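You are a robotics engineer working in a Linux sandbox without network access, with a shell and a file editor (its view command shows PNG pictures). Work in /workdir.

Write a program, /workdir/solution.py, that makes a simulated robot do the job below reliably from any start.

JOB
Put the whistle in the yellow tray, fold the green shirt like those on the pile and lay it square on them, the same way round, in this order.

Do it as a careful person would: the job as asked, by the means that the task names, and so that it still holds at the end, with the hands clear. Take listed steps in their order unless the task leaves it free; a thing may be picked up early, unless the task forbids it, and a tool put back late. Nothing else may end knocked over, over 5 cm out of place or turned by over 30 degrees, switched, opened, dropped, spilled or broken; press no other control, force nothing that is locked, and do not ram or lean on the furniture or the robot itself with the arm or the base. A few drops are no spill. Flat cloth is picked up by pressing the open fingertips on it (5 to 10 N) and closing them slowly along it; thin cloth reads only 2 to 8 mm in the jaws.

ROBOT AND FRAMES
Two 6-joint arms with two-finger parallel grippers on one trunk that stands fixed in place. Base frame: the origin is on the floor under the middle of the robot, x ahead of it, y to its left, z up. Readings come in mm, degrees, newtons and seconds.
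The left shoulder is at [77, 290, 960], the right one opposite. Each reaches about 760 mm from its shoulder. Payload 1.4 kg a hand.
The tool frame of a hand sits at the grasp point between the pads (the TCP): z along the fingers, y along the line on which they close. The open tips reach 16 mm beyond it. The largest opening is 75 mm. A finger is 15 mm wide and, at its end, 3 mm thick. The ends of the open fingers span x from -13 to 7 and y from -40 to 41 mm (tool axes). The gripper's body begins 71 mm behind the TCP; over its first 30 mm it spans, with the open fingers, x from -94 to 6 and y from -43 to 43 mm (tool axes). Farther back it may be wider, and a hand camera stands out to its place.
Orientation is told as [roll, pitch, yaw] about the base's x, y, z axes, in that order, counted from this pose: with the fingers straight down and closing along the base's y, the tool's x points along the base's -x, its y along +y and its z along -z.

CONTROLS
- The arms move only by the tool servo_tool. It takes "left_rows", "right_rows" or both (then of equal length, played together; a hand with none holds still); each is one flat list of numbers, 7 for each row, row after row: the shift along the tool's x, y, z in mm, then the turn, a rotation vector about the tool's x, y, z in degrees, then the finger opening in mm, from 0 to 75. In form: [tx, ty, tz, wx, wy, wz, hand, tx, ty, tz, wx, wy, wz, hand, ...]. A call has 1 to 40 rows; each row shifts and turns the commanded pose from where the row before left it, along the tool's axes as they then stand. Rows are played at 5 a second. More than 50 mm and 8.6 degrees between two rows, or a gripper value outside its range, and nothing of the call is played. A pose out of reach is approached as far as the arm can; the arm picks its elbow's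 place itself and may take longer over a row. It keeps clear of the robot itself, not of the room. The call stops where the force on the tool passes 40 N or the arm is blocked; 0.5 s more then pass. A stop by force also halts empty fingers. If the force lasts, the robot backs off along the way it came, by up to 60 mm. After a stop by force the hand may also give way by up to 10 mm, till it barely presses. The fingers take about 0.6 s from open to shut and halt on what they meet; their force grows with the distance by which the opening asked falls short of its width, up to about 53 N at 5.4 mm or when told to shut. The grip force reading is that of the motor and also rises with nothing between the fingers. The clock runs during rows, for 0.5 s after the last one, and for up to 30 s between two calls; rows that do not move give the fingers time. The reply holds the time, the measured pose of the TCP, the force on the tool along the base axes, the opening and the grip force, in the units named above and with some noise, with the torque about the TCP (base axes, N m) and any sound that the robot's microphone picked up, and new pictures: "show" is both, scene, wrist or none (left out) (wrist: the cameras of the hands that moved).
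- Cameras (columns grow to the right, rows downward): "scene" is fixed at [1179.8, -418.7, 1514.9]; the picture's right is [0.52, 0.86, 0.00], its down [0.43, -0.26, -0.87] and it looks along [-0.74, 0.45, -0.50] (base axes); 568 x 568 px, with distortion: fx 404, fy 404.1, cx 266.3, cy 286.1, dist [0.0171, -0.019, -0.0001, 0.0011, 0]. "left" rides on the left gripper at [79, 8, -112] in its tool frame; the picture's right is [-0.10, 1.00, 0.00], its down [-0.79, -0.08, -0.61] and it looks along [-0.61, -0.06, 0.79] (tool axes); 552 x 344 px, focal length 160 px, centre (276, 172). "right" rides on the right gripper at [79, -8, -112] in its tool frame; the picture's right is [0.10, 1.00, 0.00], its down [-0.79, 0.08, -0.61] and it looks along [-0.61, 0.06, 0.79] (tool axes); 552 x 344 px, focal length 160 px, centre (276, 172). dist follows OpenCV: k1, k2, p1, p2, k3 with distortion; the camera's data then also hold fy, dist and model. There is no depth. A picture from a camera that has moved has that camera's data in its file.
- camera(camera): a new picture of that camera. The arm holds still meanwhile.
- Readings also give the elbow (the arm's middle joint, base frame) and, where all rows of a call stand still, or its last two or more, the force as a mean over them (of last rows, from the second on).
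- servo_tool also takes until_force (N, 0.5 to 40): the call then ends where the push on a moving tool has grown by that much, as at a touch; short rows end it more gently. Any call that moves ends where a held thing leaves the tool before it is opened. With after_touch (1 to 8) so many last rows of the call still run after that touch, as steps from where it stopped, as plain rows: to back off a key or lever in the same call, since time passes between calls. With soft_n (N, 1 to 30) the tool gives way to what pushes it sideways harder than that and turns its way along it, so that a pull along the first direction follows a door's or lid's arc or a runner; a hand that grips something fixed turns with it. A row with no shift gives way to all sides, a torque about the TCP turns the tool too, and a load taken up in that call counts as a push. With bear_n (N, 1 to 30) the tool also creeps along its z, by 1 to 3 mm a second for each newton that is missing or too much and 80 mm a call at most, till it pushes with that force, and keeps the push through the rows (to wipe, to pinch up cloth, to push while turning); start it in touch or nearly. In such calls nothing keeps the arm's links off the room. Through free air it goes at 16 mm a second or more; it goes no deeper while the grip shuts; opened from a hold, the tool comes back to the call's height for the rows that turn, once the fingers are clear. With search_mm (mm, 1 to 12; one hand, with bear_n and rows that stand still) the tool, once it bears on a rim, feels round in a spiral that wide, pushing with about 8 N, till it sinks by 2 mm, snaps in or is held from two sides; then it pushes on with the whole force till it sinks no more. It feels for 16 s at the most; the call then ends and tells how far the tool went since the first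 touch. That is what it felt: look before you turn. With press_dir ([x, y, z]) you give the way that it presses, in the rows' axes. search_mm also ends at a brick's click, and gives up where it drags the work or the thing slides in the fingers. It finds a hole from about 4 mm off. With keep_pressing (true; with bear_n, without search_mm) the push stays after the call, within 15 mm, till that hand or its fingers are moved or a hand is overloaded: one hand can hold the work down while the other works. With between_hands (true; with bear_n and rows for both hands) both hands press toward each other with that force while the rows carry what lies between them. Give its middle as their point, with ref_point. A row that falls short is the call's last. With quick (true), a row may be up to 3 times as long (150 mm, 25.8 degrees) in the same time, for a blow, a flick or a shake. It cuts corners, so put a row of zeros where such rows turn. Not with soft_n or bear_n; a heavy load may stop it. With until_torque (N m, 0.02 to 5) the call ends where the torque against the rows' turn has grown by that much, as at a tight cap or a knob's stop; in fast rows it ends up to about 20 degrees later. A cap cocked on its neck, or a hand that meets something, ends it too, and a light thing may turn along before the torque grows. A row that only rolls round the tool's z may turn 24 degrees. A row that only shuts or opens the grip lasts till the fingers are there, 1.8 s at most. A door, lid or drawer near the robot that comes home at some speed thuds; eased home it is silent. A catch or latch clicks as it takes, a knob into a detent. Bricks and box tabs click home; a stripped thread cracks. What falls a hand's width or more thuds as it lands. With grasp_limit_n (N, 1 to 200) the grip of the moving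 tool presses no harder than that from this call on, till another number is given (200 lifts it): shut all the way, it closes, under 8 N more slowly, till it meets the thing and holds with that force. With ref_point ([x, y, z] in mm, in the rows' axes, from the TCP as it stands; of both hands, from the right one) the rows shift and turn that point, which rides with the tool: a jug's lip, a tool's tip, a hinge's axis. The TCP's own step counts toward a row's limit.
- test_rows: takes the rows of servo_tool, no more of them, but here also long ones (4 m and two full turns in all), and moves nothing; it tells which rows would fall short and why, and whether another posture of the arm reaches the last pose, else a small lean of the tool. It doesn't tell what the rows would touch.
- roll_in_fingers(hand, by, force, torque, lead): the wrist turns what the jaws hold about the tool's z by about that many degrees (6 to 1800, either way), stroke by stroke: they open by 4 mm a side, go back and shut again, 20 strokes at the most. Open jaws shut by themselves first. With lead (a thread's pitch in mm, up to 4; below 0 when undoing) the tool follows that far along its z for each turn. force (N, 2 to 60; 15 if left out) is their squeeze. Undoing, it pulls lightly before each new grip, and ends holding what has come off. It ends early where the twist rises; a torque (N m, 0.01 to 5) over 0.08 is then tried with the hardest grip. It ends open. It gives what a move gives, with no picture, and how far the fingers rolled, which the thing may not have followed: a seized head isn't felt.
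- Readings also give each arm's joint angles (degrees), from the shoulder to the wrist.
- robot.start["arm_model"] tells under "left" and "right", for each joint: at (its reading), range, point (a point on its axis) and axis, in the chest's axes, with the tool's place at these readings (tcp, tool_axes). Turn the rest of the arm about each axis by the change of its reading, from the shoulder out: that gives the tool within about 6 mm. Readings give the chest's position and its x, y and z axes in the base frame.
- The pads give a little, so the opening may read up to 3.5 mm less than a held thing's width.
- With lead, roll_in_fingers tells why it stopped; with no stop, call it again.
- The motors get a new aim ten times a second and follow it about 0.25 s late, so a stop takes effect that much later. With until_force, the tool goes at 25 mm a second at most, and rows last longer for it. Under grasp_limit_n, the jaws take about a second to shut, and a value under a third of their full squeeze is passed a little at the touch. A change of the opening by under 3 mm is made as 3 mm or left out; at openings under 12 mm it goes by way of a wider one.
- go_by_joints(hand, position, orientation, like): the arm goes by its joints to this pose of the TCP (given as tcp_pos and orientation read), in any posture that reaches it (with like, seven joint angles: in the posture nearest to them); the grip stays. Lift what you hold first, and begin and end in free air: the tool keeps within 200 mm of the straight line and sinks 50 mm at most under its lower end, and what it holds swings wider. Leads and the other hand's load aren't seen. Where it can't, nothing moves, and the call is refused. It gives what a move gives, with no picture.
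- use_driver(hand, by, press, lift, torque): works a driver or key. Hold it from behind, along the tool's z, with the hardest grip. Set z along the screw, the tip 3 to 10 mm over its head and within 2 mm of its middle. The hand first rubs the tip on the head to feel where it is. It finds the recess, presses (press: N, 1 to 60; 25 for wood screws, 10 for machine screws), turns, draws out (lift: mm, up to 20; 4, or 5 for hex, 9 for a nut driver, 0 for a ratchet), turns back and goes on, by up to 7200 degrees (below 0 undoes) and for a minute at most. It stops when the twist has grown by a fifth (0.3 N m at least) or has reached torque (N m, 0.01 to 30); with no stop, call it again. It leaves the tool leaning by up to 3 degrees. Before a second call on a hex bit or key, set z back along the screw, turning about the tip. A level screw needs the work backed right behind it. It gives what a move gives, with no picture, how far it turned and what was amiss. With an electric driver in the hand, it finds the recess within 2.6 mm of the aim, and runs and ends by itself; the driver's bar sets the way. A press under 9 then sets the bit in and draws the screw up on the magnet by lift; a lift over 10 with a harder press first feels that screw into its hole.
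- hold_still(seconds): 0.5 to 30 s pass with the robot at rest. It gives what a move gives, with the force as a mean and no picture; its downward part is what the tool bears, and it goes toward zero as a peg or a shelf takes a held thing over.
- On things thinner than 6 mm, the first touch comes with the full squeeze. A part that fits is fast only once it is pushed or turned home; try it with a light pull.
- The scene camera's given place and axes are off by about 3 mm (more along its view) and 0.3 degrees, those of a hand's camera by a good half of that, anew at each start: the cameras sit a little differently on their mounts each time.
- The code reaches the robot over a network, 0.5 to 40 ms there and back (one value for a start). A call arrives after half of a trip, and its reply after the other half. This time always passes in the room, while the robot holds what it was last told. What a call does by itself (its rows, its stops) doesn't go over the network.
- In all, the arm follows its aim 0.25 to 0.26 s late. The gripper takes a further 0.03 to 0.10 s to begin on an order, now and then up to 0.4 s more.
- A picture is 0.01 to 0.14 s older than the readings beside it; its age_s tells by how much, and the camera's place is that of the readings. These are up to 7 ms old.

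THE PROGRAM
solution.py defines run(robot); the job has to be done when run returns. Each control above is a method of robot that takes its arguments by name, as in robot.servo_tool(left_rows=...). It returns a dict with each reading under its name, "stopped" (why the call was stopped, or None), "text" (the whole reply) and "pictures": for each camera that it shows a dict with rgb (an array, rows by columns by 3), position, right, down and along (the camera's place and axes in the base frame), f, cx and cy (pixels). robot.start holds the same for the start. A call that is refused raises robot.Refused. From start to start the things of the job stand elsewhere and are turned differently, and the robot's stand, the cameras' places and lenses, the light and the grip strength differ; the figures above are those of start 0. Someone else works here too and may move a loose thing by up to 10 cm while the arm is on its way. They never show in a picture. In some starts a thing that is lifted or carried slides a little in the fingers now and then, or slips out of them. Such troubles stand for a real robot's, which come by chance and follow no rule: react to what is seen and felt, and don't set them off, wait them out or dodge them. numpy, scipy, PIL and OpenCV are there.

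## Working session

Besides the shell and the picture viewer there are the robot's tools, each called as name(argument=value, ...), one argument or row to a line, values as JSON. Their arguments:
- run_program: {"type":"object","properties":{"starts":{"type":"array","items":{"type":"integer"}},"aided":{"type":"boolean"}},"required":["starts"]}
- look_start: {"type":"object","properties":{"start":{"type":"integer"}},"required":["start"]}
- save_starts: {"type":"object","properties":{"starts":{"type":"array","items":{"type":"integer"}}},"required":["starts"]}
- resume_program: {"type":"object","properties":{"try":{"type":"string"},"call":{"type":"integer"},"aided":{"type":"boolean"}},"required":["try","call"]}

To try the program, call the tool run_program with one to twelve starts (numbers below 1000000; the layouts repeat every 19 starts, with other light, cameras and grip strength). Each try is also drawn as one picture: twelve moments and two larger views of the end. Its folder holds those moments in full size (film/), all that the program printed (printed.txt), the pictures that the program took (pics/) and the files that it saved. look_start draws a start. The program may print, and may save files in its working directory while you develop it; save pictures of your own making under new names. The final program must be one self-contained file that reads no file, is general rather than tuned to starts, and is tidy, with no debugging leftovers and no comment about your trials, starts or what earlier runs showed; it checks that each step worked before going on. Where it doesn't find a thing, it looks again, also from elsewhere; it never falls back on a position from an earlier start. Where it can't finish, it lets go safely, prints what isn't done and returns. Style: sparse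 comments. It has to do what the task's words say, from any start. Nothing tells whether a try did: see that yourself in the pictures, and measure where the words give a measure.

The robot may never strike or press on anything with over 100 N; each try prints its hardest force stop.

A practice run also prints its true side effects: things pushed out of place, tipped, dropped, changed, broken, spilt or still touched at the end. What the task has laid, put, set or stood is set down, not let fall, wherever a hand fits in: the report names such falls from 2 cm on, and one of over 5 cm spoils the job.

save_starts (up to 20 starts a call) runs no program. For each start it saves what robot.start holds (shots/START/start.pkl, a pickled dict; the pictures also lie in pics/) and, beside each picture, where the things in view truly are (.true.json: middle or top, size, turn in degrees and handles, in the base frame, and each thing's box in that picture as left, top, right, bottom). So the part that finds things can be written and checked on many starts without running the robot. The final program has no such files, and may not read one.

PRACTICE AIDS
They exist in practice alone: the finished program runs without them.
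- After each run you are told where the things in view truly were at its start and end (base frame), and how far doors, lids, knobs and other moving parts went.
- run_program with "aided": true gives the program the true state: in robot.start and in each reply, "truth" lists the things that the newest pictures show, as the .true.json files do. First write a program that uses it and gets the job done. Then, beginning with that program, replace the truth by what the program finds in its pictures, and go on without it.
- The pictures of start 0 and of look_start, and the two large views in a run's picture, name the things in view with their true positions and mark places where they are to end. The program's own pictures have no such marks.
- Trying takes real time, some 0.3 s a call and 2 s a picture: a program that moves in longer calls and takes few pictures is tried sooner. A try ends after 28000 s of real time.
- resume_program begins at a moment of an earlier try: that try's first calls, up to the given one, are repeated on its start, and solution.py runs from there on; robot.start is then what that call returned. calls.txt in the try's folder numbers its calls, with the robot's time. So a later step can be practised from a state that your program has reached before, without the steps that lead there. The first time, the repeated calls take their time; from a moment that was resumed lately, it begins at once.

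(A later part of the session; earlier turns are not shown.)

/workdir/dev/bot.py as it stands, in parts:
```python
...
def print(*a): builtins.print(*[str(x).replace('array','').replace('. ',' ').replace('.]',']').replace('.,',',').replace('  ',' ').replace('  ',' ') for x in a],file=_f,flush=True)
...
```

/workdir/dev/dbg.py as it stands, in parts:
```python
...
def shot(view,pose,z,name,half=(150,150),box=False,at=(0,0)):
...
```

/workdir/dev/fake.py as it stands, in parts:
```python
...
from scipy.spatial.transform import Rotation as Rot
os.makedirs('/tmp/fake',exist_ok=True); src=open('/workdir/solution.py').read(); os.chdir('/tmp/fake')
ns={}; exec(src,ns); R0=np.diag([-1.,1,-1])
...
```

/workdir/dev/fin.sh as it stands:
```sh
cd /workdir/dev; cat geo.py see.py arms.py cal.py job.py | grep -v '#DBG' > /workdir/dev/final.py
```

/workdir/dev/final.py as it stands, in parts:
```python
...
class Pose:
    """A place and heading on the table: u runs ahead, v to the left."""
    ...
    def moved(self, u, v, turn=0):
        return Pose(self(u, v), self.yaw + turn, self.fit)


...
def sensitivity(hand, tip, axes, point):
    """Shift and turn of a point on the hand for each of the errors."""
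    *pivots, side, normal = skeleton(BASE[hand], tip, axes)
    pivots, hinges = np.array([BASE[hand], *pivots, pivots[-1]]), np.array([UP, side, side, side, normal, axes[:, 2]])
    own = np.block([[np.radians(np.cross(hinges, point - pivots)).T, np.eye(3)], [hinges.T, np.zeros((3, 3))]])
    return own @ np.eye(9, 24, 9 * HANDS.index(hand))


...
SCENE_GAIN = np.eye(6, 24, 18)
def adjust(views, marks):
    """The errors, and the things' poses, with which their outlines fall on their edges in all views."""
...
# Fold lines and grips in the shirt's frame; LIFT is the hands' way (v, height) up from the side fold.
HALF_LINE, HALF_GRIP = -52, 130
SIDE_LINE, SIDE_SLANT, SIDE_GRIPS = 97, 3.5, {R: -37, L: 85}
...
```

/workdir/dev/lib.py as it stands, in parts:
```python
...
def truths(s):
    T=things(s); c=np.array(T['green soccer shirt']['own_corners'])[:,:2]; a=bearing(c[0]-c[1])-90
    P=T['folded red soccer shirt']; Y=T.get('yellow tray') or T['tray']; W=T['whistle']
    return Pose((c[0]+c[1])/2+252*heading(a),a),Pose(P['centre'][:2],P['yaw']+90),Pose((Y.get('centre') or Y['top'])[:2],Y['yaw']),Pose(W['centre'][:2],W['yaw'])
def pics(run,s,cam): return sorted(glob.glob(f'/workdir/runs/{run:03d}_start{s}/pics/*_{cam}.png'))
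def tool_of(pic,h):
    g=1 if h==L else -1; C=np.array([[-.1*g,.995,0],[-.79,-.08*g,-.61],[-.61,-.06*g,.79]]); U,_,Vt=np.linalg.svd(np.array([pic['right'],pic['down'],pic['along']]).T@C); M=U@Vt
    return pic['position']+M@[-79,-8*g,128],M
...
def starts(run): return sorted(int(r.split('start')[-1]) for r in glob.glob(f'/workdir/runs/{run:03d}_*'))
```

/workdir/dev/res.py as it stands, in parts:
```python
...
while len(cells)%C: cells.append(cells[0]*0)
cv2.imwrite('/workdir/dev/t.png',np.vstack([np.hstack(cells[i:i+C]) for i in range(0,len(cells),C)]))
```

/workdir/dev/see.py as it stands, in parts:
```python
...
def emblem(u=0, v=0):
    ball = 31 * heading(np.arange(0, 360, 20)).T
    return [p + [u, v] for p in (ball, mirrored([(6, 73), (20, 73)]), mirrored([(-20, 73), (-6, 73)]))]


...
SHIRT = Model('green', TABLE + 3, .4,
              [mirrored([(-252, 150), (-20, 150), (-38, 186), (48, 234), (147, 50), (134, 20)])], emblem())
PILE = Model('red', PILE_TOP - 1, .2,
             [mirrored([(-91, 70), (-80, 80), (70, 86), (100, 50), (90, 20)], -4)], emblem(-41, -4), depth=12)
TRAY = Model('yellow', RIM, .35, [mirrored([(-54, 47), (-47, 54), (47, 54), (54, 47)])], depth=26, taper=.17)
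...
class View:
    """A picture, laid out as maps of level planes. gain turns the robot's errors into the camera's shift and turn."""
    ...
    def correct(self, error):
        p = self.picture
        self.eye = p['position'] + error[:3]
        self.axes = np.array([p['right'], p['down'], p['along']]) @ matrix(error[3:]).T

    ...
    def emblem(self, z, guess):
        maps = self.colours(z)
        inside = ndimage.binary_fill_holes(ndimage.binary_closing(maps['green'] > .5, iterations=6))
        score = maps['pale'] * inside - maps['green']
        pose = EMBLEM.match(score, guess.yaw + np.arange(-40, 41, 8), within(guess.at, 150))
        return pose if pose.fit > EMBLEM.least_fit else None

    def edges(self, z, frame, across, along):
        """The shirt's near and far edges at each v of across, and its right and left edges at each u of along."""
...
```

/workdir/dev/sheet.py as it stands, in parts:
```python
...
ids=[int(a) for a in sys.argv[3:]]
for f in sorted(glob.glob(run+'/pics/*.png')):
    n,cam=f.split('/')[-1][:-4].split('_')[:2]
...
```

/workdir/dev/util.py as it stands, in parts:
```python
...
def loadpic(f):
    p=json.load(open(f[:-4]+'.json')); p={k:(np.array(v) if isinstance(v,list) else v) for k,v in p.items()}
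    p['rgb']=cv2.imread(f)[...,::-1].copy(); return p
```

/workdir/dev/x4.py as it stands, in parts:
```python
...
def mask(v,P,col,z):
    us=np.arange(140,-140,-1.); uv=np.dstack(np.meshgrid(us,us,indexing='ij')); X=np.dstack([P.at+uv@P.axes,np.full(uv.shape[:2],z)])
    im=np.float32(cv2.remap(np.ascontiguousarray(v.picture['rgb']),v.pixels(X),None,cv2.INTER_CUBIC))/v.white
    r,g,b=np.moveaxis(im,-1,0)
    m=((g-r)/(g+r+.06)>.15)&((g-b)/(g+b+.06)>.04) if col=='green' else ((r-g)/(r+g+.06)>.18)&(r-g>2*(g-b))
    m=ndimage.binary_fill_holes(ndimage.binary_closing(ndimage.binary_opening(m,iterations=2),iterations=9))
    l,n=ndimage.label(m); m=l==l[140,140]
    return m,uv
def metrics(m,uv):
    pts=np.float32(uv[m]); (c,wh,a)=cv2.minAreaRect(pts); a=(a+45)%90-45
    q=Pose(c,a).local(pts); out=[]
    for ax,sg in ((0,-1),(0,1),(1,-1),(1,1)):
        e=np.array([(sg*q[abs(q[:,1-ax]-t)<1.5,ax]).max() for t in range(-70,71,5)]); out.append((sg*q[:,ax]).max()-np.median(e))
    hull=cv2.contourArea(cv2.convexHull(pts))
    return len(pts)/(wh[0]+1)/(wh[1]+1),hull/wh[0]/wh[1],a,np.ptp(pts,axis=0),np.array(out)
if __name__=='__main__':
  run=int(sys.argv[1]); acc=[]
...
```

run_program(
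  starts=[200,201,202,203,204,205,206,207,208,209,210,211],
)

```text
start 200: the program ran to its end; ended at 271 s after 115 calls; force stops 0; side effects: none; picture: runs/021_start200/film.png
truly, at the start (base frame, mm): whistle middle [628.0, 13.0, 749.0], turned -18.0 degrees; tray top [516.0, -105.0, 744.0], turned -86.0 degrees; green soccer shirt middle [439.0, 294.0, 742.0], its own corners (two of the hem, then the upper outer ends) [[208.0, 401.0, 742.0], [267.0, 106.0, 742.0], [583.0, 88.0, 743.0], [493.0, 539.0, 743.0]], the middle of its top edge [615.0, 329.0, 742.0], 100% lying open; folded red soccer shirt middle [284.0, -88.0, 770.0], turned -77.0 degrees; folded blue soccer shirt middle [291.0, -90.0, 750.0], turned -80.0 degrees; yellow tray middle [516.0, -105.0, 753.0], turned -86.0 degrees
truly, at the end (base frame, mm): whistle middle [513.0, -99.0, 753.0], turned -52.0 degrees; tray top [516.0, -105.0, 744.0], turned -86.0 degrees; green soccer shirt middle [290.0, -88.0, 793.0], its own corners (two of the hem, then the upper outer ends) [[376.0, -32.0, 782.0], [376.0, -70.0, 782.0], [325.0, -61.0, 782.0], [322.0, -110.0, 796.0]], the middle of its top edge [380.0, -75.0, 793.0], 28% lying open; folded red soccer shirt middle [284.0, -88.0, 770.0], turned -77.0 degrees; folded blue soccer shirt middle [291.0, -90.0, 750.0], turned -80.0 degrees; bar drawing middle [310.0, 830.0, 876.0], its own corners [[188.0, 957.0, 876.0], [217.0, 680.0, 877.0], [432.0, 703.0, 876.0], [403.0, 980.0, 876.0]], 100% lying open; bar unit top drawer middle [332.0, 830.0, 793.0], slid to 0.0 (shut 0.0, open 420.0); yellow tray middle [516.0, -105.0, 753.0], turned -86.0 degrees
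truly, parts that move: bar unit top drawer slides from 0 (shut) to 420 (open) mm: 0 at the start, 0 to 0 on the way, 0 at the end

start 201: the program ran to its end; ended at 266 s after 105 calls; force stops 0; side effects: none; picture: runs/021_start201/film.png
truly, at the start (base frame, mm): whistle middle [589.0, 6.0, 749.0], turned -17.0 degrees; tray top [538.0, -165.0, 744.0], turned -78.0 degrees; green soccer shirt middle [399.0, 286.0, 742.0], its own corners (two of the hem, then the upper outer ends) [[186.0, 426.0, 742.0], [202.0, 125.0, 742.0], [512.0, 62.0, 743.0], [488.0, 521.0, 743.0]], the middle of its top edge [579.0, 296.0, 742.0], 100% lying open; folded red soccer shirt middle [297.0, -85.0, 770.0], turned -94.0 degrees; folded blue soccer shirt middle [302.0, -92.0, 750.0], turned -96.0 degrees; yellow tray middle [538.0, -165.0, 753.0], turned -78.0 degrees
truly, at the end (base frame, mm): whistle middle [534.0, -163.0, 753.0], turned 10.0 degrees; tray top [538.0, -165.0, 744.0], turned -78.0 degrees; green soccer shirt middle [295.0, -86.0, 793.0], its own corners (two of the hem, then the upper outer ends) [[380.0, -66.0, 782.0], [382.0, -103.0, 782.0], [359.0, -79.0, 786.0], [286.0, -113.0, 794.0]], the middle of its top edge [388.0, -86.0, 796.0], 28% lying open; folded red soccer shirt middle [297.0, -85.0, 770.0], turned -94.0 degrees; folded blue soccer shirt middle [302.0, -92.0, 750.0], turned -96.0 degrees; bar drawing middle [310.0, 830.0, 876.0], its own corners [[188.0, 957.0, 876.0], [217.0, 680.0, 877.0], [432.0, 703.0, 876.0], [403.0, 980.0, 876.0]], 100% lying open; yellow tray middle [538.0, -165.0, 753.0], turned -78.0 degrees; bar unit top drawer middle [332.0, 830.0, 793.0], slid to 0.0 (shut 0.0, open 420.0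)
truly, parts that move: bar unit top drawer slides from 0 (shut) to 420 (open) mm: 0 at the start, 0 to 0 on the way, 0 at the end

start 202: the program ran to its end; ended at 247 s after 99 calls; force stops 0; side effects: none; picture: runs/021_start202/film.png
truly, at the start (base frame, mm): whistle middle [492.0, -128.0, 749.0], turned -102.0 degrees; tray top [663.0, -154.0, 744.0], turned -75.0 degrees; green soccer shirt middle [445.0, 230.0, 742.0], its own corners (two of the hem, then the upper outer ends) [[231.0, 368.0, 742.0], [249.0, 68.0, 742.0], [559.0, 7.0, 743.0], [532.0, 466.0, 743.0]], the middle of its top edge [625.0, 241.0, 742.0], 100% lying open; folded red soccer shirt middle [319.0, -176.0, 770.0], turned -93.0 degrees; folded blue soccer shirt middle [324.0, -182.0, 750.0], turned -96.0 degrees; yellow tray middle [663.0, -154.0, 753.0], turned -75.0 degrees
truly, at the end (base frame, mm): whistle middle [662.0, -153.0, 753.0], turned -160.0 degrees; tray top [663.0, -154.0, 744.0], turned -75.0 degrees; green soccer shirt middle [315.0, -174.0, 794.0], its own corners (two of the hem, then the upper outer ends) [[409.0, -139.0, 782.0], [402.0, -177.0, 782.0], [365.0, -162.0, 782.0], [309.0, -191.0, 800.0]], the middle of its top edge [407.0, -189.0, 802.0], 25% lying open; folded red soccer shirt middle [319.0, -176.0, 770.0], turned -93.0 degrees; folded blue soccer shirt middle [324.0, -182.0, 750.0], turned -96.0 degrees; bar drawing middle [360.0, 780.0, 876.0], its own corners [[238.0, 907.0, 876.0], [267.0, 630.0, 877.0], [482.0, 653.0, 876.0], [453.0, 930.0, 876.0]], 100% lying open; bar unit top drawer middle [382.0, 780.0, 793.0], slid to 0.0 (shut 0.0, open 420.0)
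truly, parts that move: bar unit top drawer slides from 0 (shut) to 420 (open) mm: 0 at the start, 0 to 0 on the way, 0 at the end; bar unit second drawer slides from 0 (shut) to 420 (open) mm: 0 at the start, 0 to 0 on the way, 0 at the end

start 203: the program ran to its end; ended at 260 s after 104 calls; force stops 0; side effects: none; picture: runs/021_start203/film.png
truly, at the start (base frame, mm): whistle middle [524.0, -142.0, 749.0], turned 125.0 degrees; tray top [640.0, -194.0, 744.0], turned -90.0 degrees; green soccer shirt middle [472.0, 251.0, 742.0], its own corners (two of the hem, then the upper outer ends) [[247.0, 369.0, 742.0], [291.0, 72.0, 742.0], [606.0, 38.0, 743.0], [538.0, 493.0, 743.0]], the middle of its top edge [650.0, 277.0, 742.0], 100% lying open; folded red soccer shirt middle [335.0, -110.0, 770.0], turned -92.0 degrees; folded blue soccer shirt middle [340.0, -117.0, 750.0], turned -94.0 degrees
truly, at the end (base frame, mm): whistle middle [644.0, -188.0, 753.0], turned 153.0 degrees; tray top [640.0, -194.0, 744.0], turned -90.0 degrees; green soccer shirt middle [319.0, -111.0, 791.0], its own corners (two of the hem, then the upper outer ends) [[434.0, -89.0, 782.0], [383.0, -100.0, 782.0], [340.0, -86.0, 782.0], [322.0, -139.0, 791.0]], the middle of its top edge [408.0, -118.0, 788.0], 30% lying open; bar drawing middle [360.0, 780.0, 876.0], its own corners [[238.0, 907.0, 876.0], [267.0, 630.0, 877.0], [482.0, 653.0, 876.0], [453.0, 930.0, 876.0]], 100% lying open; folded red soccer shirt middle [335.0, -110.0, 770.0], turned -92.0 degrees; folded blue soccer shirt middle [340.0, -117.0, 750.0], turned -94.0 degrees; bar unit top drawer middle [382.0, 780.0, 793.0], slid to 0.0 (shut 0.0, open 420.0)
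truly, parts that move: bar unit top drawer slides from 0 (shut) to 420 (open) mm: 0 at the start, 0 to 0 on the way, 0 at the end; bar unit second drawer slides from 0 (shut) to 420 (open) mm: 0 at the start, 0 to 0 on the way, 0 at the end

start 204: the program ran to its end; ended at 246 s after 99 calls; force stops 0; side effects: none; picture: runs/021_start204/film.png
truly, at the start (base frame, mm): whistle middle [552.0, -174.0, 749.0], turned -25.0 degrees; tray top [540.0, -295.0, 744.0], turned -78.0 degrees; green soccer shirt middle [434.0, 140.0, 742.0], its own corners (two of the hem, then the upper outer ends) [[220.0, 278.0, 742.0], [238.0, -22.0, 742.0], [548.0, -83.0, 743.0], [521.0, 376.0, 743.0]], the middle of its top edge [614.0, 151.0, 742.0], 100% lying open; folded red soccer shirt middle [315.0, -189.0, 770.0], turned -89.0 degrees; folded blue soccer shirt middle [322.0, -196.0, 750.0], turned -92.0 degrees; yellow tray middle [540.0, -295.0, 753.0], turned -78.0 degrees
truly, at the end (base frame, mm): whistle middle [535.0, -297.0, 753.0], turned -24.0 degrees; tray top [540.0, -295.0, 744.0], turned -78.0 degrees; green soccer shirt middle [303.0, -188.0, 793.0], its own corners (two of the hem, then the upper outer ends) [[399.0, -152.0, 782.0], [389.0, -191.0, 782.0], [343.0, -171.0, 783.0], [308.0, -220.0, 801.0]], the middle of its top edge [395.0, -190.0, 791.0], 27% lying open; bar drawing middle [360.0, 680.0, 876.0], its own corners [[238.0, 807.0, 876.0], [267.0, 530.0, 877.0], [482.0, 553.0, 876.0], [453.0, 830.0, 876.0]], 100% lying open; bar unit top drawer middle [382.0, 680.0, 793.0], slid to 0.0 (shut 0.0, open 420.0); folded red soccer shirt middle [315.0, -189.0, 770.0], turned -89.0 degrees; folded blue soccer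 shirt middle [322.0, -195.0, 750.0], turned -92.0 degrees; yellow tray middle [540.0, -295.0, 753.0], turned -78.0 degrees; bar unit second drawer middle [379.0, 680.0, 653.0], slid to 0.0 (shut 0.0, open 420.0); work gloves middle [626.0, 678.0, 889.0], turned -82.0 degrees
truly, parts that move: bar unit top drawer slides from 0 (shut) to 420 (open) mm: 0 at the start, 0 to 0 on the way, 0 at the end; bar unit second drawer slides from 0 (shut) to 420 (open) mm: 0 at the start, 0 to 0 on the way, 0 at the end

start 205: the program ran to its end; ended at 255 s after 99 calls; force stops 0; side effects: none; picture: runs/021_start205/film.png
truly, at the start (base frame, mm): whistle middle [508.0, -174.0, 749.0], turned 76.0 degrees; tray top [629.0, -235.0, 744.0], turned -67.0 degrees; green soccer shirt middle [403.0, 101.0, 742.0], its own corners (two of the hem, then the upper outer ends) [[196.0, 249.0, 742.0], [200.0, -52.0, 743.0], [507.0, -128.0, 743.0], [500.0, 333.0, 743.0]], the middle of its top edge [583.0, 104.0, 742.0], 100% lying open; folded red soccer shirt middle [273.0, -266.0, 770.0], turned -96.0 degrees; folded blue soccer shirt middle [278.0, -273.0, 750.0], turned -98.0 degrees
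truly, at the end (base frame, mm): whistle middle [626.0, -238.0, 753.0], turned 27.0 degrees; tray top [629.0, -235.0, 744.0], turned -67.0 degrees; green soccer shirt middle [274.0, -263.0, 793.0], its own corners (two of the hem, then the upper outer ends) [[357.0, -257.0, 782.0], [352.0, -299.0, 782.0], [321.0, -261.0, 782.0], [275.0, -292.0, 799.0]], the middle of its top edge [366.0, -275.0, 793.0], 27% lying open; folded red soccer shirt middle [273.0, -266.0, 770.0], turned -96.0 degrees; folded blue soccer shirt middle [278.0, -273.0, 750.0], turned -98.0 degrees; bar drawing middle [310.0, 680.0, 876.0], its own corners [[188.0, 807.0, 876.0], [217.0, 530.0, 877.0], [432.0, 553.0, 876.0], [403.0, 830.0, 876.0]], 100% lying open; bar unit top drawer middle [332.0, 680.0, 793.0], slid to 0.0 (shut 0.0, open 420.0); work gloves middle [576.0, 678.0, 889.0], turned -82.0 degrees; bar unit second drawer middle [329.0, 680.0, 653.0], slid to 0.0 (shut 0.0, open 420.0); yellow tray middle [629.0, -235.0, 753.0], turned -67.0 degrees
truly, parts that move: bar unit top drawer slides from 0 (shut) to 420 (open) mm: 0 at the start, 0 to 0 on the way, 0 at the end; bar unit second drawer slides from 0 (shut) to 420 (open) mm: 0 at the start, 0 to 0 on the way, 0 at the end

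start 206: the program ran to its end; ended at 243 s after 100 calls; force stops 0; side effects: none; picture: runs/021_start206/film.png
truly, at the start (base frame, mm): whistle middle [478.0, -6.0, 749.0], turned -48.0 degrees; tray top [597.0, -139.0, 744.0], turned -114.0 degrees; green soccer shirt middle [380.0, 260.0, 742.0], its own corners (two of the hem, then the upper outer ends) [[167.0, 400.0, 742.0], [183.0, 99.0, 743.0], [493.0, 36.0, 743.0], [469.0, 496.0, 743.0]], the middle of its top edge [560.0, 270.0, 742.0], 100% lying open; folded red soccer shirt middle [283.0, -130.0, 770.0], turned -86.0 degrees; folded blue soccer shirt middle [290.0, -135.0, 750.0], turned -89.0 degrees; yellow tray middle [597.0, -139.0, 753.0], turned -114.0 degrees
truly, at the end (base frame, mm): whistle middle [595.0, -145.0, 753.0], turned -25.0 degrees; tray top [597.0, -139.0, 744.0], turned -114.0 degrees; green soccer shirt middle [273.0, -132.0, 792.0], its own corners (two of the hem, then the upper outer ends) [[365.0, -94.0, 782.0], [358.0, -135.0, 782.0], [292.0, -113.0, 782.0], [268.0, -163.0, 796.0]], the middle of its top edge [366.0, -120.0, 789.0], 28% lying open; folded red soccer shirt middle [284.0, -128.0, 770.0], turned -85.0 degrees; folded blue soccer shirt middle [291.0, -133.0, 750.0], turned -88.0 degrees; bar drawing middle [310.0, 830.0, 876.0], its own corners [[188.0, 957.0, 876.0], [217.0, 680.0, 877.0], [432.0, 703.0, 876.0], [403.0, 980.0, 876.0]], 100% lying open; bar unit top drawer middle [332.0, 830.0, 793.0], slid to 0.0 (shut 0.0, open 420.0)
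truly, parts that move: bar unit top drawer slides from 0 (shut) to 420 (open) mm: 0 at the start, 0 to 0 on the way, 0 at the end

start 207: the program ran to its end; ended at 245 s after 99 calls; force stops 0; side effects: none; picture: runs/021_start207/film.png
truly, at the start (base frame, mm): whistle middle [543.0, -62.0, 749.0], turned -63.0 degrees; tray top [563.0, -209.0, 744.0], turned -81.0 degrees; green soccer shirt middle [394.0, 225.0, 742.0], its own corners (two of the hem, then the upper outer ends) [[183.0, 368.0, 742.0], [195.0, 67.0, 742.0], [503.0, -1.0, 743.0], [486.0, 459.0, 743.0]], the middle of its top edge [574.0, 232.0, 742.0], 100% lying open; folded red soccer shirt middle [301.0, -177.0, 770.0], turned -91.0 degrees; folded blue soccer shirt middle [307.0, -183.0, 750.0], turned -93.0 degrees; yellow tray middle [563.0, -209.0, 753.0], turned -81.0 degrees
truly, at the end (base frame, mm): whistle middle [556.0, -207.0, 753.0], turned -43.0 degrees; tray top [563.0, -209.0, 744.0], turned -81.0 degrees; green soccer shirt middle [295.0, -172.0, 793.0], its own corners (two of the hem, then the upper outer ends) [[396.0, -125.0, 782.0], [386.0, -179.0, 782.0], [340.0, -150.0, 782.0], [293.0, -195.0, 791.0]], the middle of its top edge [387.0, -169.0, 797.0], 28% lying open; folded red soccer shirt middle [301.0, -177.0, 770.0], turned -91.0 degrees; folded blue soccer shirt middle [307.0, -183.0, 750.0], turned -93.0 degrees; bar drawing middle [310.0, 780.0, 876.0], its own corners [[188.0, 907.0, 876.0], [217.0, 630.0, 877.0], [432.0, 653.0, 876.0], [403.0, 930.0, 876.0]], 100% lying open; bar unit top drawer middle [332.0, 780.0, 793.0], slid to 0.0 (shut 0.0, open 420.0); yellow tray middle [563.0, -209.0, 753.0], turned -81.0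 degrees
truly, parts that move: bar unit top drawer slides from 0 (shut) to 420 (open) mm: 0 at the start, 0 to 0 on the way, 0 at the end; bar unit second drawer slides from 0 (shut) to 420 (open) mm: 0 at the start, 0 to 0 on the way, 0 at the end

start 208: the program ran to its end; ended at 268 s after 104 calls; force stops 0; side effects: none; picture: runs/021_start208/film.png
truly, at the start (base frame, mm): whistle middle [634.0, -24.0, 749.0], turned 161.0 degrees; tray top [540.0, -261.0, 744.0], turned -92.0 degrees; green soccer shirt middle [404.0, 185.0, 742.0], its own corners (two of the hem, then the upper outer ends) [[166.0, 273.0, 742.0], [249.0, -16.0, 742.0], [565.0, -8.0, 743.0], [438.0, 434.0, 743.0]], the middle of its top edge [578.0, 235.0, 742.0], 100% lying open; folded red soccer shirt middle [313.0, -219.0, 770.0], turned -90.0 degrees; folded blue soccer shirt middle [319.0, -225.0, 750.0], turned -93.0 degrees; yellow tray middle [540.0, -261.0, 753.0], turned -92.0 degrees
truly, at the end (base frame, mm): whistle middle [567.0, -240.0, 753.0], turned -145.0 degrees; tray top [541.0, -261.0, 744.0], turned -92.0 degrees; green soccer shirt middle [296.0, -219.0, 792.0], its own corners (two of the hem, then the upper outer ends) [[396.0, -173.0, 782.0], [377.0, -223.0, 782.0], [325.0, -184.0, 782.0], [295.0, -245.0, 790.0]], the middle of its top edge [391.0, -220.0, 794.0], 28% lying open; folded red soccer shirt middle [313.0, -219.0, 770.0], turned -90.0 degrees; folded blue soccer shirt middle [319.0, -225.0, 750.0], turned -93.0 degrees; bar drawing middle [310.0, 730.0, 876.0], its own corners [[188.0, 857.0, 876.0], [217.0, 580.0, 877.0], [432.0, 603.0, 876.0], [403.0, 880.0, 876.0]], 100% lying open; bar unit top drawer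 middle [332.0, 730.0, 793.0], slid to 0.0 (shut 0.0, open 420.0); yellow tray middle [541.0, -261.0, 753.0], turned -92.0 degrees; work gloves middle [576.0, 728.0, 889.0], turned -82.0 degrees; bar unit second drawer middle [329.0, 730.0, 653.0], slid to 0.0 (shut 0.0, open 420.0)
truly, parts that move: bar unit top drawer slides from 0 (shut) to 420 (open) mm: 0 at the start, 0 to 0 on the way, 0 at the end; bar unit second drawer slides from 0 (shut) to 420 (open) mm: 0 at the start, 0 to 0 on the way, 0 at the end

start 209: the program ran to its end; ended at 274 s after 110 calls; force stops 0; side effects: none; picture: runs/021_start209/film.png
truly, at the start (base frame, mm): whistle middle [573.0, -120.0, 749.0], turned -167.0 degrees; tray top [574.0, -224.0, 744.0], turned -87.0 degrees; green soccer shirt middle [415.0, 237.0, 742.0], its own corners (two of the hem, then the upper outer ends) [[222.0, 402.0, 742.0], [199.0, 102.0, 742.0], [498.0, 0.0, 743.0], [533.0, 459.0, 743.0]], the middle of its top edge [594.0, 223.0, 742.0], 100% lying open; folded red soccer shirt middle [301.0, -147.0, 770.0], turned -85.0 degrees; folded blue soccer shirt middle [308.0, -152.0, 750.0], turned -87.0 degrees; yellow tray middle [574.0, -224.0, 753.0], turned -87.0 degrees
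truly, at the end (base frame, mm): whistle middle [580.0, -220.0, 753.0], turned -175.0 degrees; tray top [574.0, -224.0, 744.0], turned -87.0 degrees; green soccer shirt middle [294.0, -152.0, 792.0], its own corners (two of the hem, then the upper outer ends) [[385.0, -102.0, 782.0], [388.0, -185.0, 782.0], [335.0, -147.0, 783.0], [292.0, -177.0, 791.0]], the middle of its top edge [385.0, -137.0, 790.0], 29% lying open; folded red soccer shirt middle [301.0, -147.0, 770.0], turned -85.0 degrees; folded blue soccer shirt middle [308.0, -151.0, 750.0], turned -87.0 degrees; bar drawing middle [310.0, 780.0, 876.0], its own corners [[188.0, 907.0, 876.0], [217.0, 630.0, 877.0], [432.0, 653.0, 876.0], [403.0, 930.0, 876.0]], 100% lying open; bar unit top drawer middle [332.0, 780.0, 793.0], slid to 0.0 (shut 0.0, open 420.0); yellow tray middle [574.0, -224.0, 753.0], turned -87.0 degrees
truly, parts that move: bar unit top drawer slides from 0 (shut) to 420 (open) mm: 0 at the start, 0 to 0 on the way, 0 at the end; bar unit second drawer slides from 0 (shut) to 420 (open) mm: 0 at the start, 0 to 0 on the way, 0 at the end

start 210: the program ran to its end; ended at 282 s after 110 calls; force stops 0; side effects: none; picture: runs/021_start210/film.png
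truly, at the start (base frame, mm): whistle middle [591.0, -101.0, 749.0], turned -58.0 degrees; tray top [515.0, -239.0, 744.0], turned -91.0 degrees; green soccer shirt middle [387.0, 200.0, 742.0], its own corners (two of the hem, then the upper outer ends) [[186.0, 356.0, 742.0], [178.0, 55.0, 742.0], [482.0, -33.0, 743.0], [494.0, 427.0, 743.0]], the middle of its top edge [567.0, 195.0, 742.0], 100% lying open; folded red soccer shirt middle [284.0, -223.0, 770.0], turned -83.0 degrees; folded blue soccer shirt middle [291.0, -226.0, 750.0], turned -86.0 degrees; yellow tray middle [515.0, -239.0, 753.0], turned -91.0 degrees
truly, at the end (base frame, mm): whistle middle [506.0, -242.0, 753.0], turned -52.0 degrees; tray top [515.0, -239.0, 744.0], turned -91.0 degrees; green soccer shirt middle [277.0, -231.0, 793.0], its own corners (two of the hem, then the upper outer ends) [[359.0, -173.0, 782.0], [361.0, -234.0, 782.0], [330.0, -230.0, 782.0], [283.0, -254.0, 800.0]], the middle of its top edge [368.0, -213.0, 794.0], 28% lying open; folded red soccer shirt middle [284.0, -224.0, 770.0], turned -83.0 degrees; folded blue soccer shirt middle [291.0, -226.0, 750.0], turned -86.0 degrees; bar drawing middle [310.0, 730.0, 876.0], its own corners [[188.0, 857.0, 876.0], [217.0, 580.0, 877.0], [432.0, 603.0, 876.0], [403.0, 880.0, 876.0]], 100% lying open; bar unit top drawer middle [332.0, 730.0, 793.0], slid to 0.0 (shut 0.0, open 420.0); yellow tray middle [515.0, -239.0, 753.0], turned -91.0 degrees; work gloves middle [576.0, 728.0, 889.0], turned -82.0 degrees; bar unit second drawer middle [329.0, 730.0, 653.0], slid to 0.0 (shut 0.0, open 420.0)
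truly, parts that move: bar unit top drawer slides from 0 (shut) to 420 (open) mm: 0 at the start, 0 to 0 on the way, 0 at the end; bar unit second drawer slides from 0 (shut) to 420 (open) mm: 0 at the start, 0 to 0 on the way, 0 at the end

start 211: the program ran to its end; ended at 258 s after 104 calls; force stops 0; side effects: none; picture: runs/021_start211/film.png
truly, at the start (base frame, mm): whistle middle [489.0, -19.0, 749.0], turned -124.0 degrees; tray top [575.0, -148.0, 744.0], turned -73.0 degrees; green soccer shirt middle [375.0, 297.0, 742.0], its own corners (two of the hem, then the upper outer ends) [[169.0, 446.0, 742.0], [171.0, 145.0, 742.0], [478.0, 68.0, 743.0], [474.0, 528.0, 743.0]], the middle of its top edge [555.0, 299.0, 742.0], 100% lying open; folded red soccer shirt middle [296.0, -81.0, 770.0], turned -106.0 degrees; folded blue soccer shirt middle [297.0, -90.0, 750.0], turned -109.0 degrees; yellow tray middle [575.0, -148.0, 753.0], turned -73.0 degrees
truly, at the end (base frame, mm): whistle middle [577.0, -143.0, 753.0], turned -156.0 degrees; tray top [575.0, -148.0, 744.0], turned -73.0 degrees; green soccer shirt middle [287.0, -79.0, 791.0], its own corners (two of the hem, then the upper outer ends) [[393.0, -91.0, 782.0], [356.0, -104.0, 782.0], [310.0, -57.0, 782.0], [302.0, -119.0, 792.0]], the middle of its top edge [377.0, -108.0, 788.0], 29% lying open; folded red soccer shirt middle [296.0, -81.0, 770.0], turned -106.0 degrees; folded blue soccer shirt middle [297.0, -90.0, 750.0], turned -109.0 degrees; bar drawing middle [310.0, 830.0, 876.0], its own corners [[188.0, 957.0, 876.0], [217.0, 680.0, 877.0], [432.0, 703.0, 876.0], [403.0, 980.0, 876.0]], 100% lying open; bar unit top drawer middle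 [332.0, 830.0, 793.0], slid to 0.0 (shut 0.0, open 420.0)
truly, parts that move: bar unit top drawer slides from 0 (shut) to 420 (open) mm: 0 at the start, 0 to 0 on the way, 0 at the end
```

```bash
cd /workdir/dev; cat > verify.py <<'E'
exec(open('x4.py').read().split("if __name__")[0])
from multiprocessing import Pool
def wview(f,e=np.zeros(24)):
    p=loadpic(f); h=f[:-4].split('_')[-1]
    return View(p,sensitivity(h,*tool_of(p,h),p['position']),e)
def one(a):
    run,s=a; d=f'/workdir/runs/{run:03d}_start{s}'
    W=sorted(f for f in glob.glob(d+'/pics/*.png') if 'scene' not in f and '/000_' not in f)
    S,P,Y,_=truths(s)
    e,poses,ag=adjust([wview(f) for f in W[:-5]]+[View(loadpic(pics(run,s,'scene')[1]),SCENE_GAIN)],{SHIRT:S,PILE:P,TRAY:Y})
    v=wview(W[-1],e); Q=poses[PILE]; m,uv=mask(v,Q,'green',798); f=metrics(m,uv); q=uv[m]
    os.chdir('/tmp/fake'); shot(v,Q,798,f'v{s}',box=True); im=cv2.imread(f'v{s}.png'); cv2.putText(im,str(s),(4,20),0,.7,(255,0,255),2)
    edge=np.r_[q.min(0)+[99.5,90],q.max(0)-[99.5,90]]
    txt=f'{s} map-truth {Q.at-P.at} size {f[3]} edges(near,right,far,left) {edge} fill {f[0]:.2f} turn {f[2]:.0f} stick(near,far,right,left) {f[4]} '+open(d+'/printed.txt').read().strip()
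    return txt,im
run=int(sys.argv[1])
with Pool(4) as p: out=p.map(one,[(run,s) for s in starts(run)])
print('\n'.join(t for t,_ in out)); ims=[i for _,i in out]
while len(ims)%4: ims.append(ims[0]*0)
cv2.imwrite('/workdir/dev/t.png',np.vstack([np.hstack(ims[i:i+4]) for i in range(0,len(ims),4)]))
E
OMP_NUM_THREADS=1 timeout 550 python verify.py 21 2>&1 | tail -20
```

```text
200 map-truth [1. 1.] size [205. 182.] edges(near,right,far,left) [ 6. -1. 12.  1.] fill 0.82 turn -1 stick(near,far,right,left) [ 8.  8. 12.  6.] 
201 map-truth [0. 7.] size [197. 182.] edges(near,right,far,left) [10. -7.  8. -5.] fill 0.86 turn 0 stick(near,far,right,left) [ 1. 12.  8.  4.] 
202 map-truth [2. 2.] size [203. 164.] edges(near,right,far,left) [ 2. 12.  6. -4.] fill 0.88 turn -3 stick(near,far,right,left) [ 4. 11.  1.  3.] 
203 map-truth [-1.  5.] size [223. 189.] edges(near,right,far,left) [-16. -11.   8.  -2.] fill 0.88 turn -10 stick(near,far,right,left) [9. 1. 1. 6.] 
204 map-truth [-0.  3.] size [196. 184.] edges(near,right,far,left) [ -4. -10.  -6.  -6.] fill 0.86 turn -1 stick(near,far,right,left) [5. 8. 6. 2.] 
205 map-truth [-1.  4.] size [208. 172.] edges(near,right,far,left) [ 2.  5. 12. -3.] fill 0.83 turn 0 stick(near,far,right,left) [ 7. 13.  5.  5.] 
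206 map-truth [ 1. -0.] size [199. 178.] edges(near,right,far,left) [ 4. -3.  4. -5.] fill 0.90 turn -1 stick(near,far,right,left) [ 2. 12.  1.  1.] 
207 map-truth [1. 5.] size [200. 189.] edges(near,right,far,left) [ 6. -4.  6.  5.] fill 0.85 turn 2 stick(near,far,right,left) [4. 8. 4. 4.] 
208 map-truth [-3.  3.] size [198. 181.] edges(near,right,far,left) [-2. -4. -2. -3.] fill 0.90 turn 0 stick(near,far,right,left) [ 3. 10.  1.  3.] 
209 map-truth [2. 2.] size [200. 194.] edges(near,right,far,left) [  6. -14.   6.   0.] fill 0.87 turn 0 stick(near,far,right,left) [ 1. 10.  6.  5.] 
210 map-truth [-1.  2.] size [202. 184.] edges(near,right,far,left) [  0. -13.   4.  -9.] fill 0.83 turn -1 stick(near,far,right,left) [ 2. 13. 11.  3.] 
211 map-truth [-1.  3.] size [210. 182.] edges(near,right,far,left) [-8. -7.  4. -5.] fill 0.86 turn -3 stick(near,far,right,left) [11.  5.  2.  4.] 
```

View /workdir/dev/t.png

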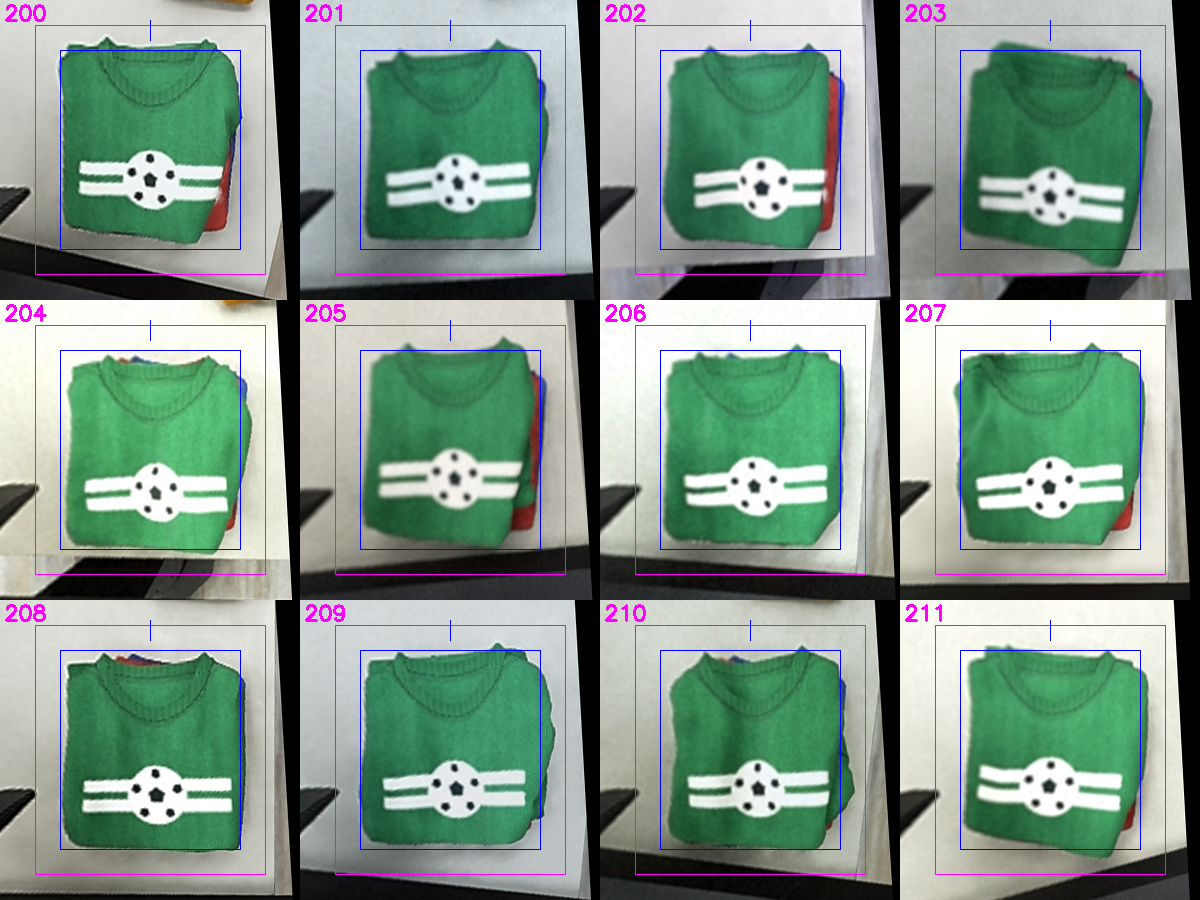

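```bash
cd /workdir/dev; cat > steps.py <<'E'
exec(open('verify.py').read().split("def one")[0])
def one(a):
    run,s=a; d=f'/workdir/runs/{run:03d}_start{s}'
    W=sorted(f for f in glob.glob(d+'/pics/*.png') if 'scene' not in f and '/000_' not in f)
    S,P,Y,_=truths(s)
    e,poses,ag=adjust([wview(f) for f in W[:-5]]+[View(loadpic(pics(run,s,'scene')[1]),SCENE_GAIN)],{SHIRT:S,PILE:P,TRAY:Y})
    os.chdir('/tmp/fake'); Q=poses[PILE]; fold=Pose((315,max(P.at[1]+250,70)),30); v=wview(W[-2],e); half=v.emblem(755,fold.moved(50,0))
    shot(v,half,752,f'h{s}',(150,260),at=(40,0)); ims=[cv2.imread(f'h{s}.png')]; txt=f'{s} {half} {v.edges(752,half,(-120,-80,-40,0,40,80,120),(0,))[:2]}'
    sc=[f for f in pics(run,s,'scene') if f>W[-2]][1:]
    for f in sc:
        v=View(loadpic(f),SCENE_GAIN,e); txt+=f' {v.edges(801,Q,(-55,-35,-15),(-60,-45,-30,10,25,40))[2]}'
    for v in [View(loadpic(f),SCENE_GAIN,e) for f in (sc[0],sc[-1])]+[wview(W[-1],e)]:
        shot(v,Q,798,f'h{s}',box=True); ims.append(cv2.imread(f'h{s}.png'))
    im=np.hstack(ims); cv2.putText(im,str(s),(4,20),0,.7,(255,0,255),2); return txt,im
with Pool(4) as p: out=p.map(one,[(int(sys.argv[1]),int(s)) for s in sys.argv[2:]])
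print('\n'.join(t for t,_ in out)); cv2.imwrite('/workdir/dev/t.png',np.vstack([i for _,i in out]))
E
OMP_NUM_THREADS=1 python steps.py 21 203 211 200 205 210
```

```text
203 (356 174 30d f0.63) (array([-45., -48., -48., -49., -50., -50., -50.]), array([140., 144., 144., 144., 143., 141., 141.])) [-78. -80. -84. -92. -94. -97.] [-80. -82. -86. -92. -94. -98.] [-80. -82. -86. -90. -94. -96.]
211 (356 202 33d f0.65) (array([-46., -51., -53., -54., -55., -54., -51.]), array([129., 133., 135., 133., 130., 127., 126.])) [-105. -104. -101.  -83.  -83.  -84.] [ -94.  -93.  -99. -104. -105. -103.] [-74. -80. -87. -96. -95. -96.]
200 (360 194 33d f0.61) (array([-45., -50., -54., -57., -58., -58., -57.]), array([119., 135., 140., 138., 139., 128., 122.])) [-123. -124. -122. -109. -102.  -96.] [-103. -100. -105. -101.  -98.  -91.]
205 (356 90 30d f0.64) (array([-48., -53., -57., -59., -60., -60., -58.]), array([116., 129., 138., 130., 134., 125., 119.])) [ 16. -82. -85. -84. -82. -81.] [ 10. -76. -81. -84. -84. -83.]
210 (348 90 30d f0.62) (array([-46., -52., -55., -56., -57., -55., -52.]), array([133., 131., 136., 129., 127., 124., 117.])) [-58. -66. -68. -71. -71. -73.] [ -94. -100. -103.  -92.  -93.  -93.] [-80. -88. -92. -86. -80. -81.] [-87. -95. -98. -95. -94. -92.]
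```

View /workdir/dev/t.png

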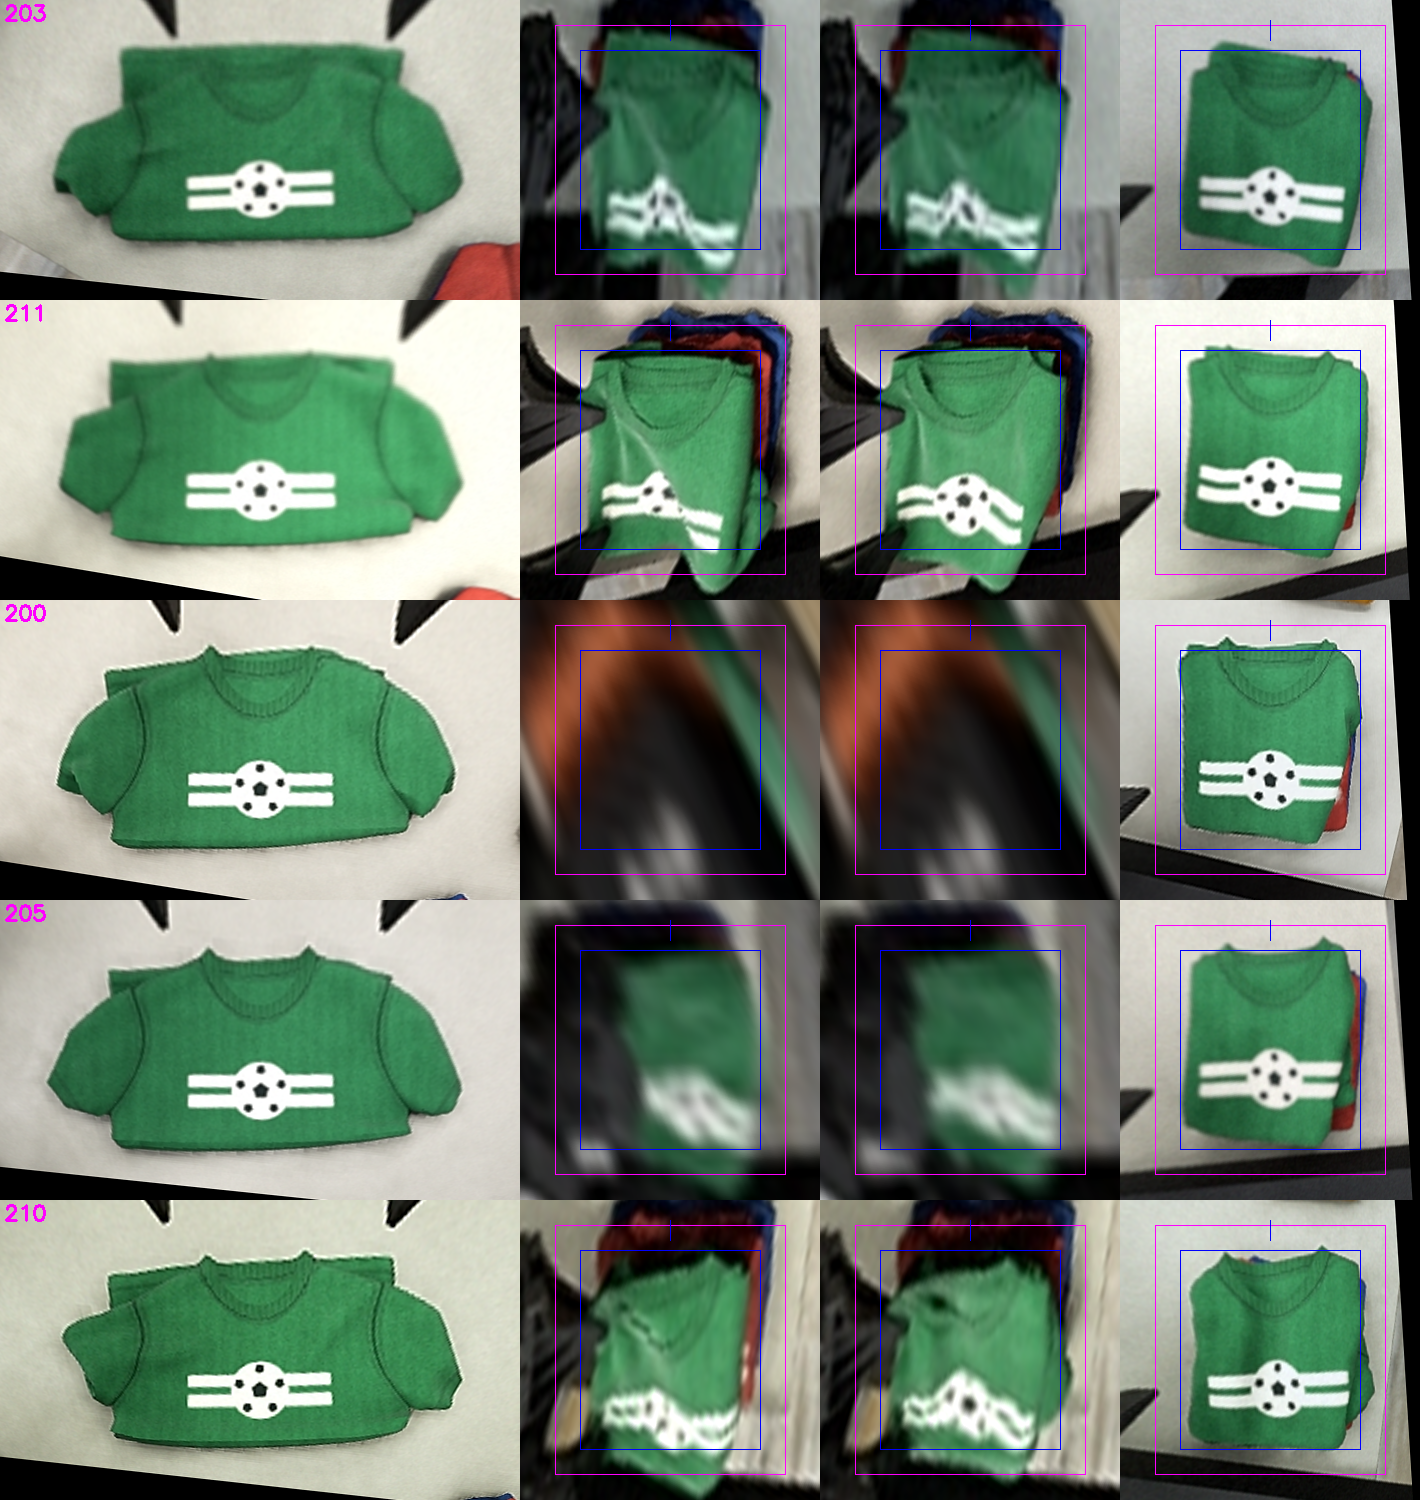

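```bash
cd /workdir/dev; cp final.py final021.py; sed -i 's/^HALF_LINE, HALF_GRIP = -52, 130/HALF_LINE, HALF_GRIP = -55, 130/' job.py; sh fin.sh; cp final.py ../solution.py; diff final021.py ../solution.py
```

```text
578c578
< HALF_LINE, HALF_GRIP = -52, 130
---
> HALF_LINE, HALF_GRIP = -55, 130
```

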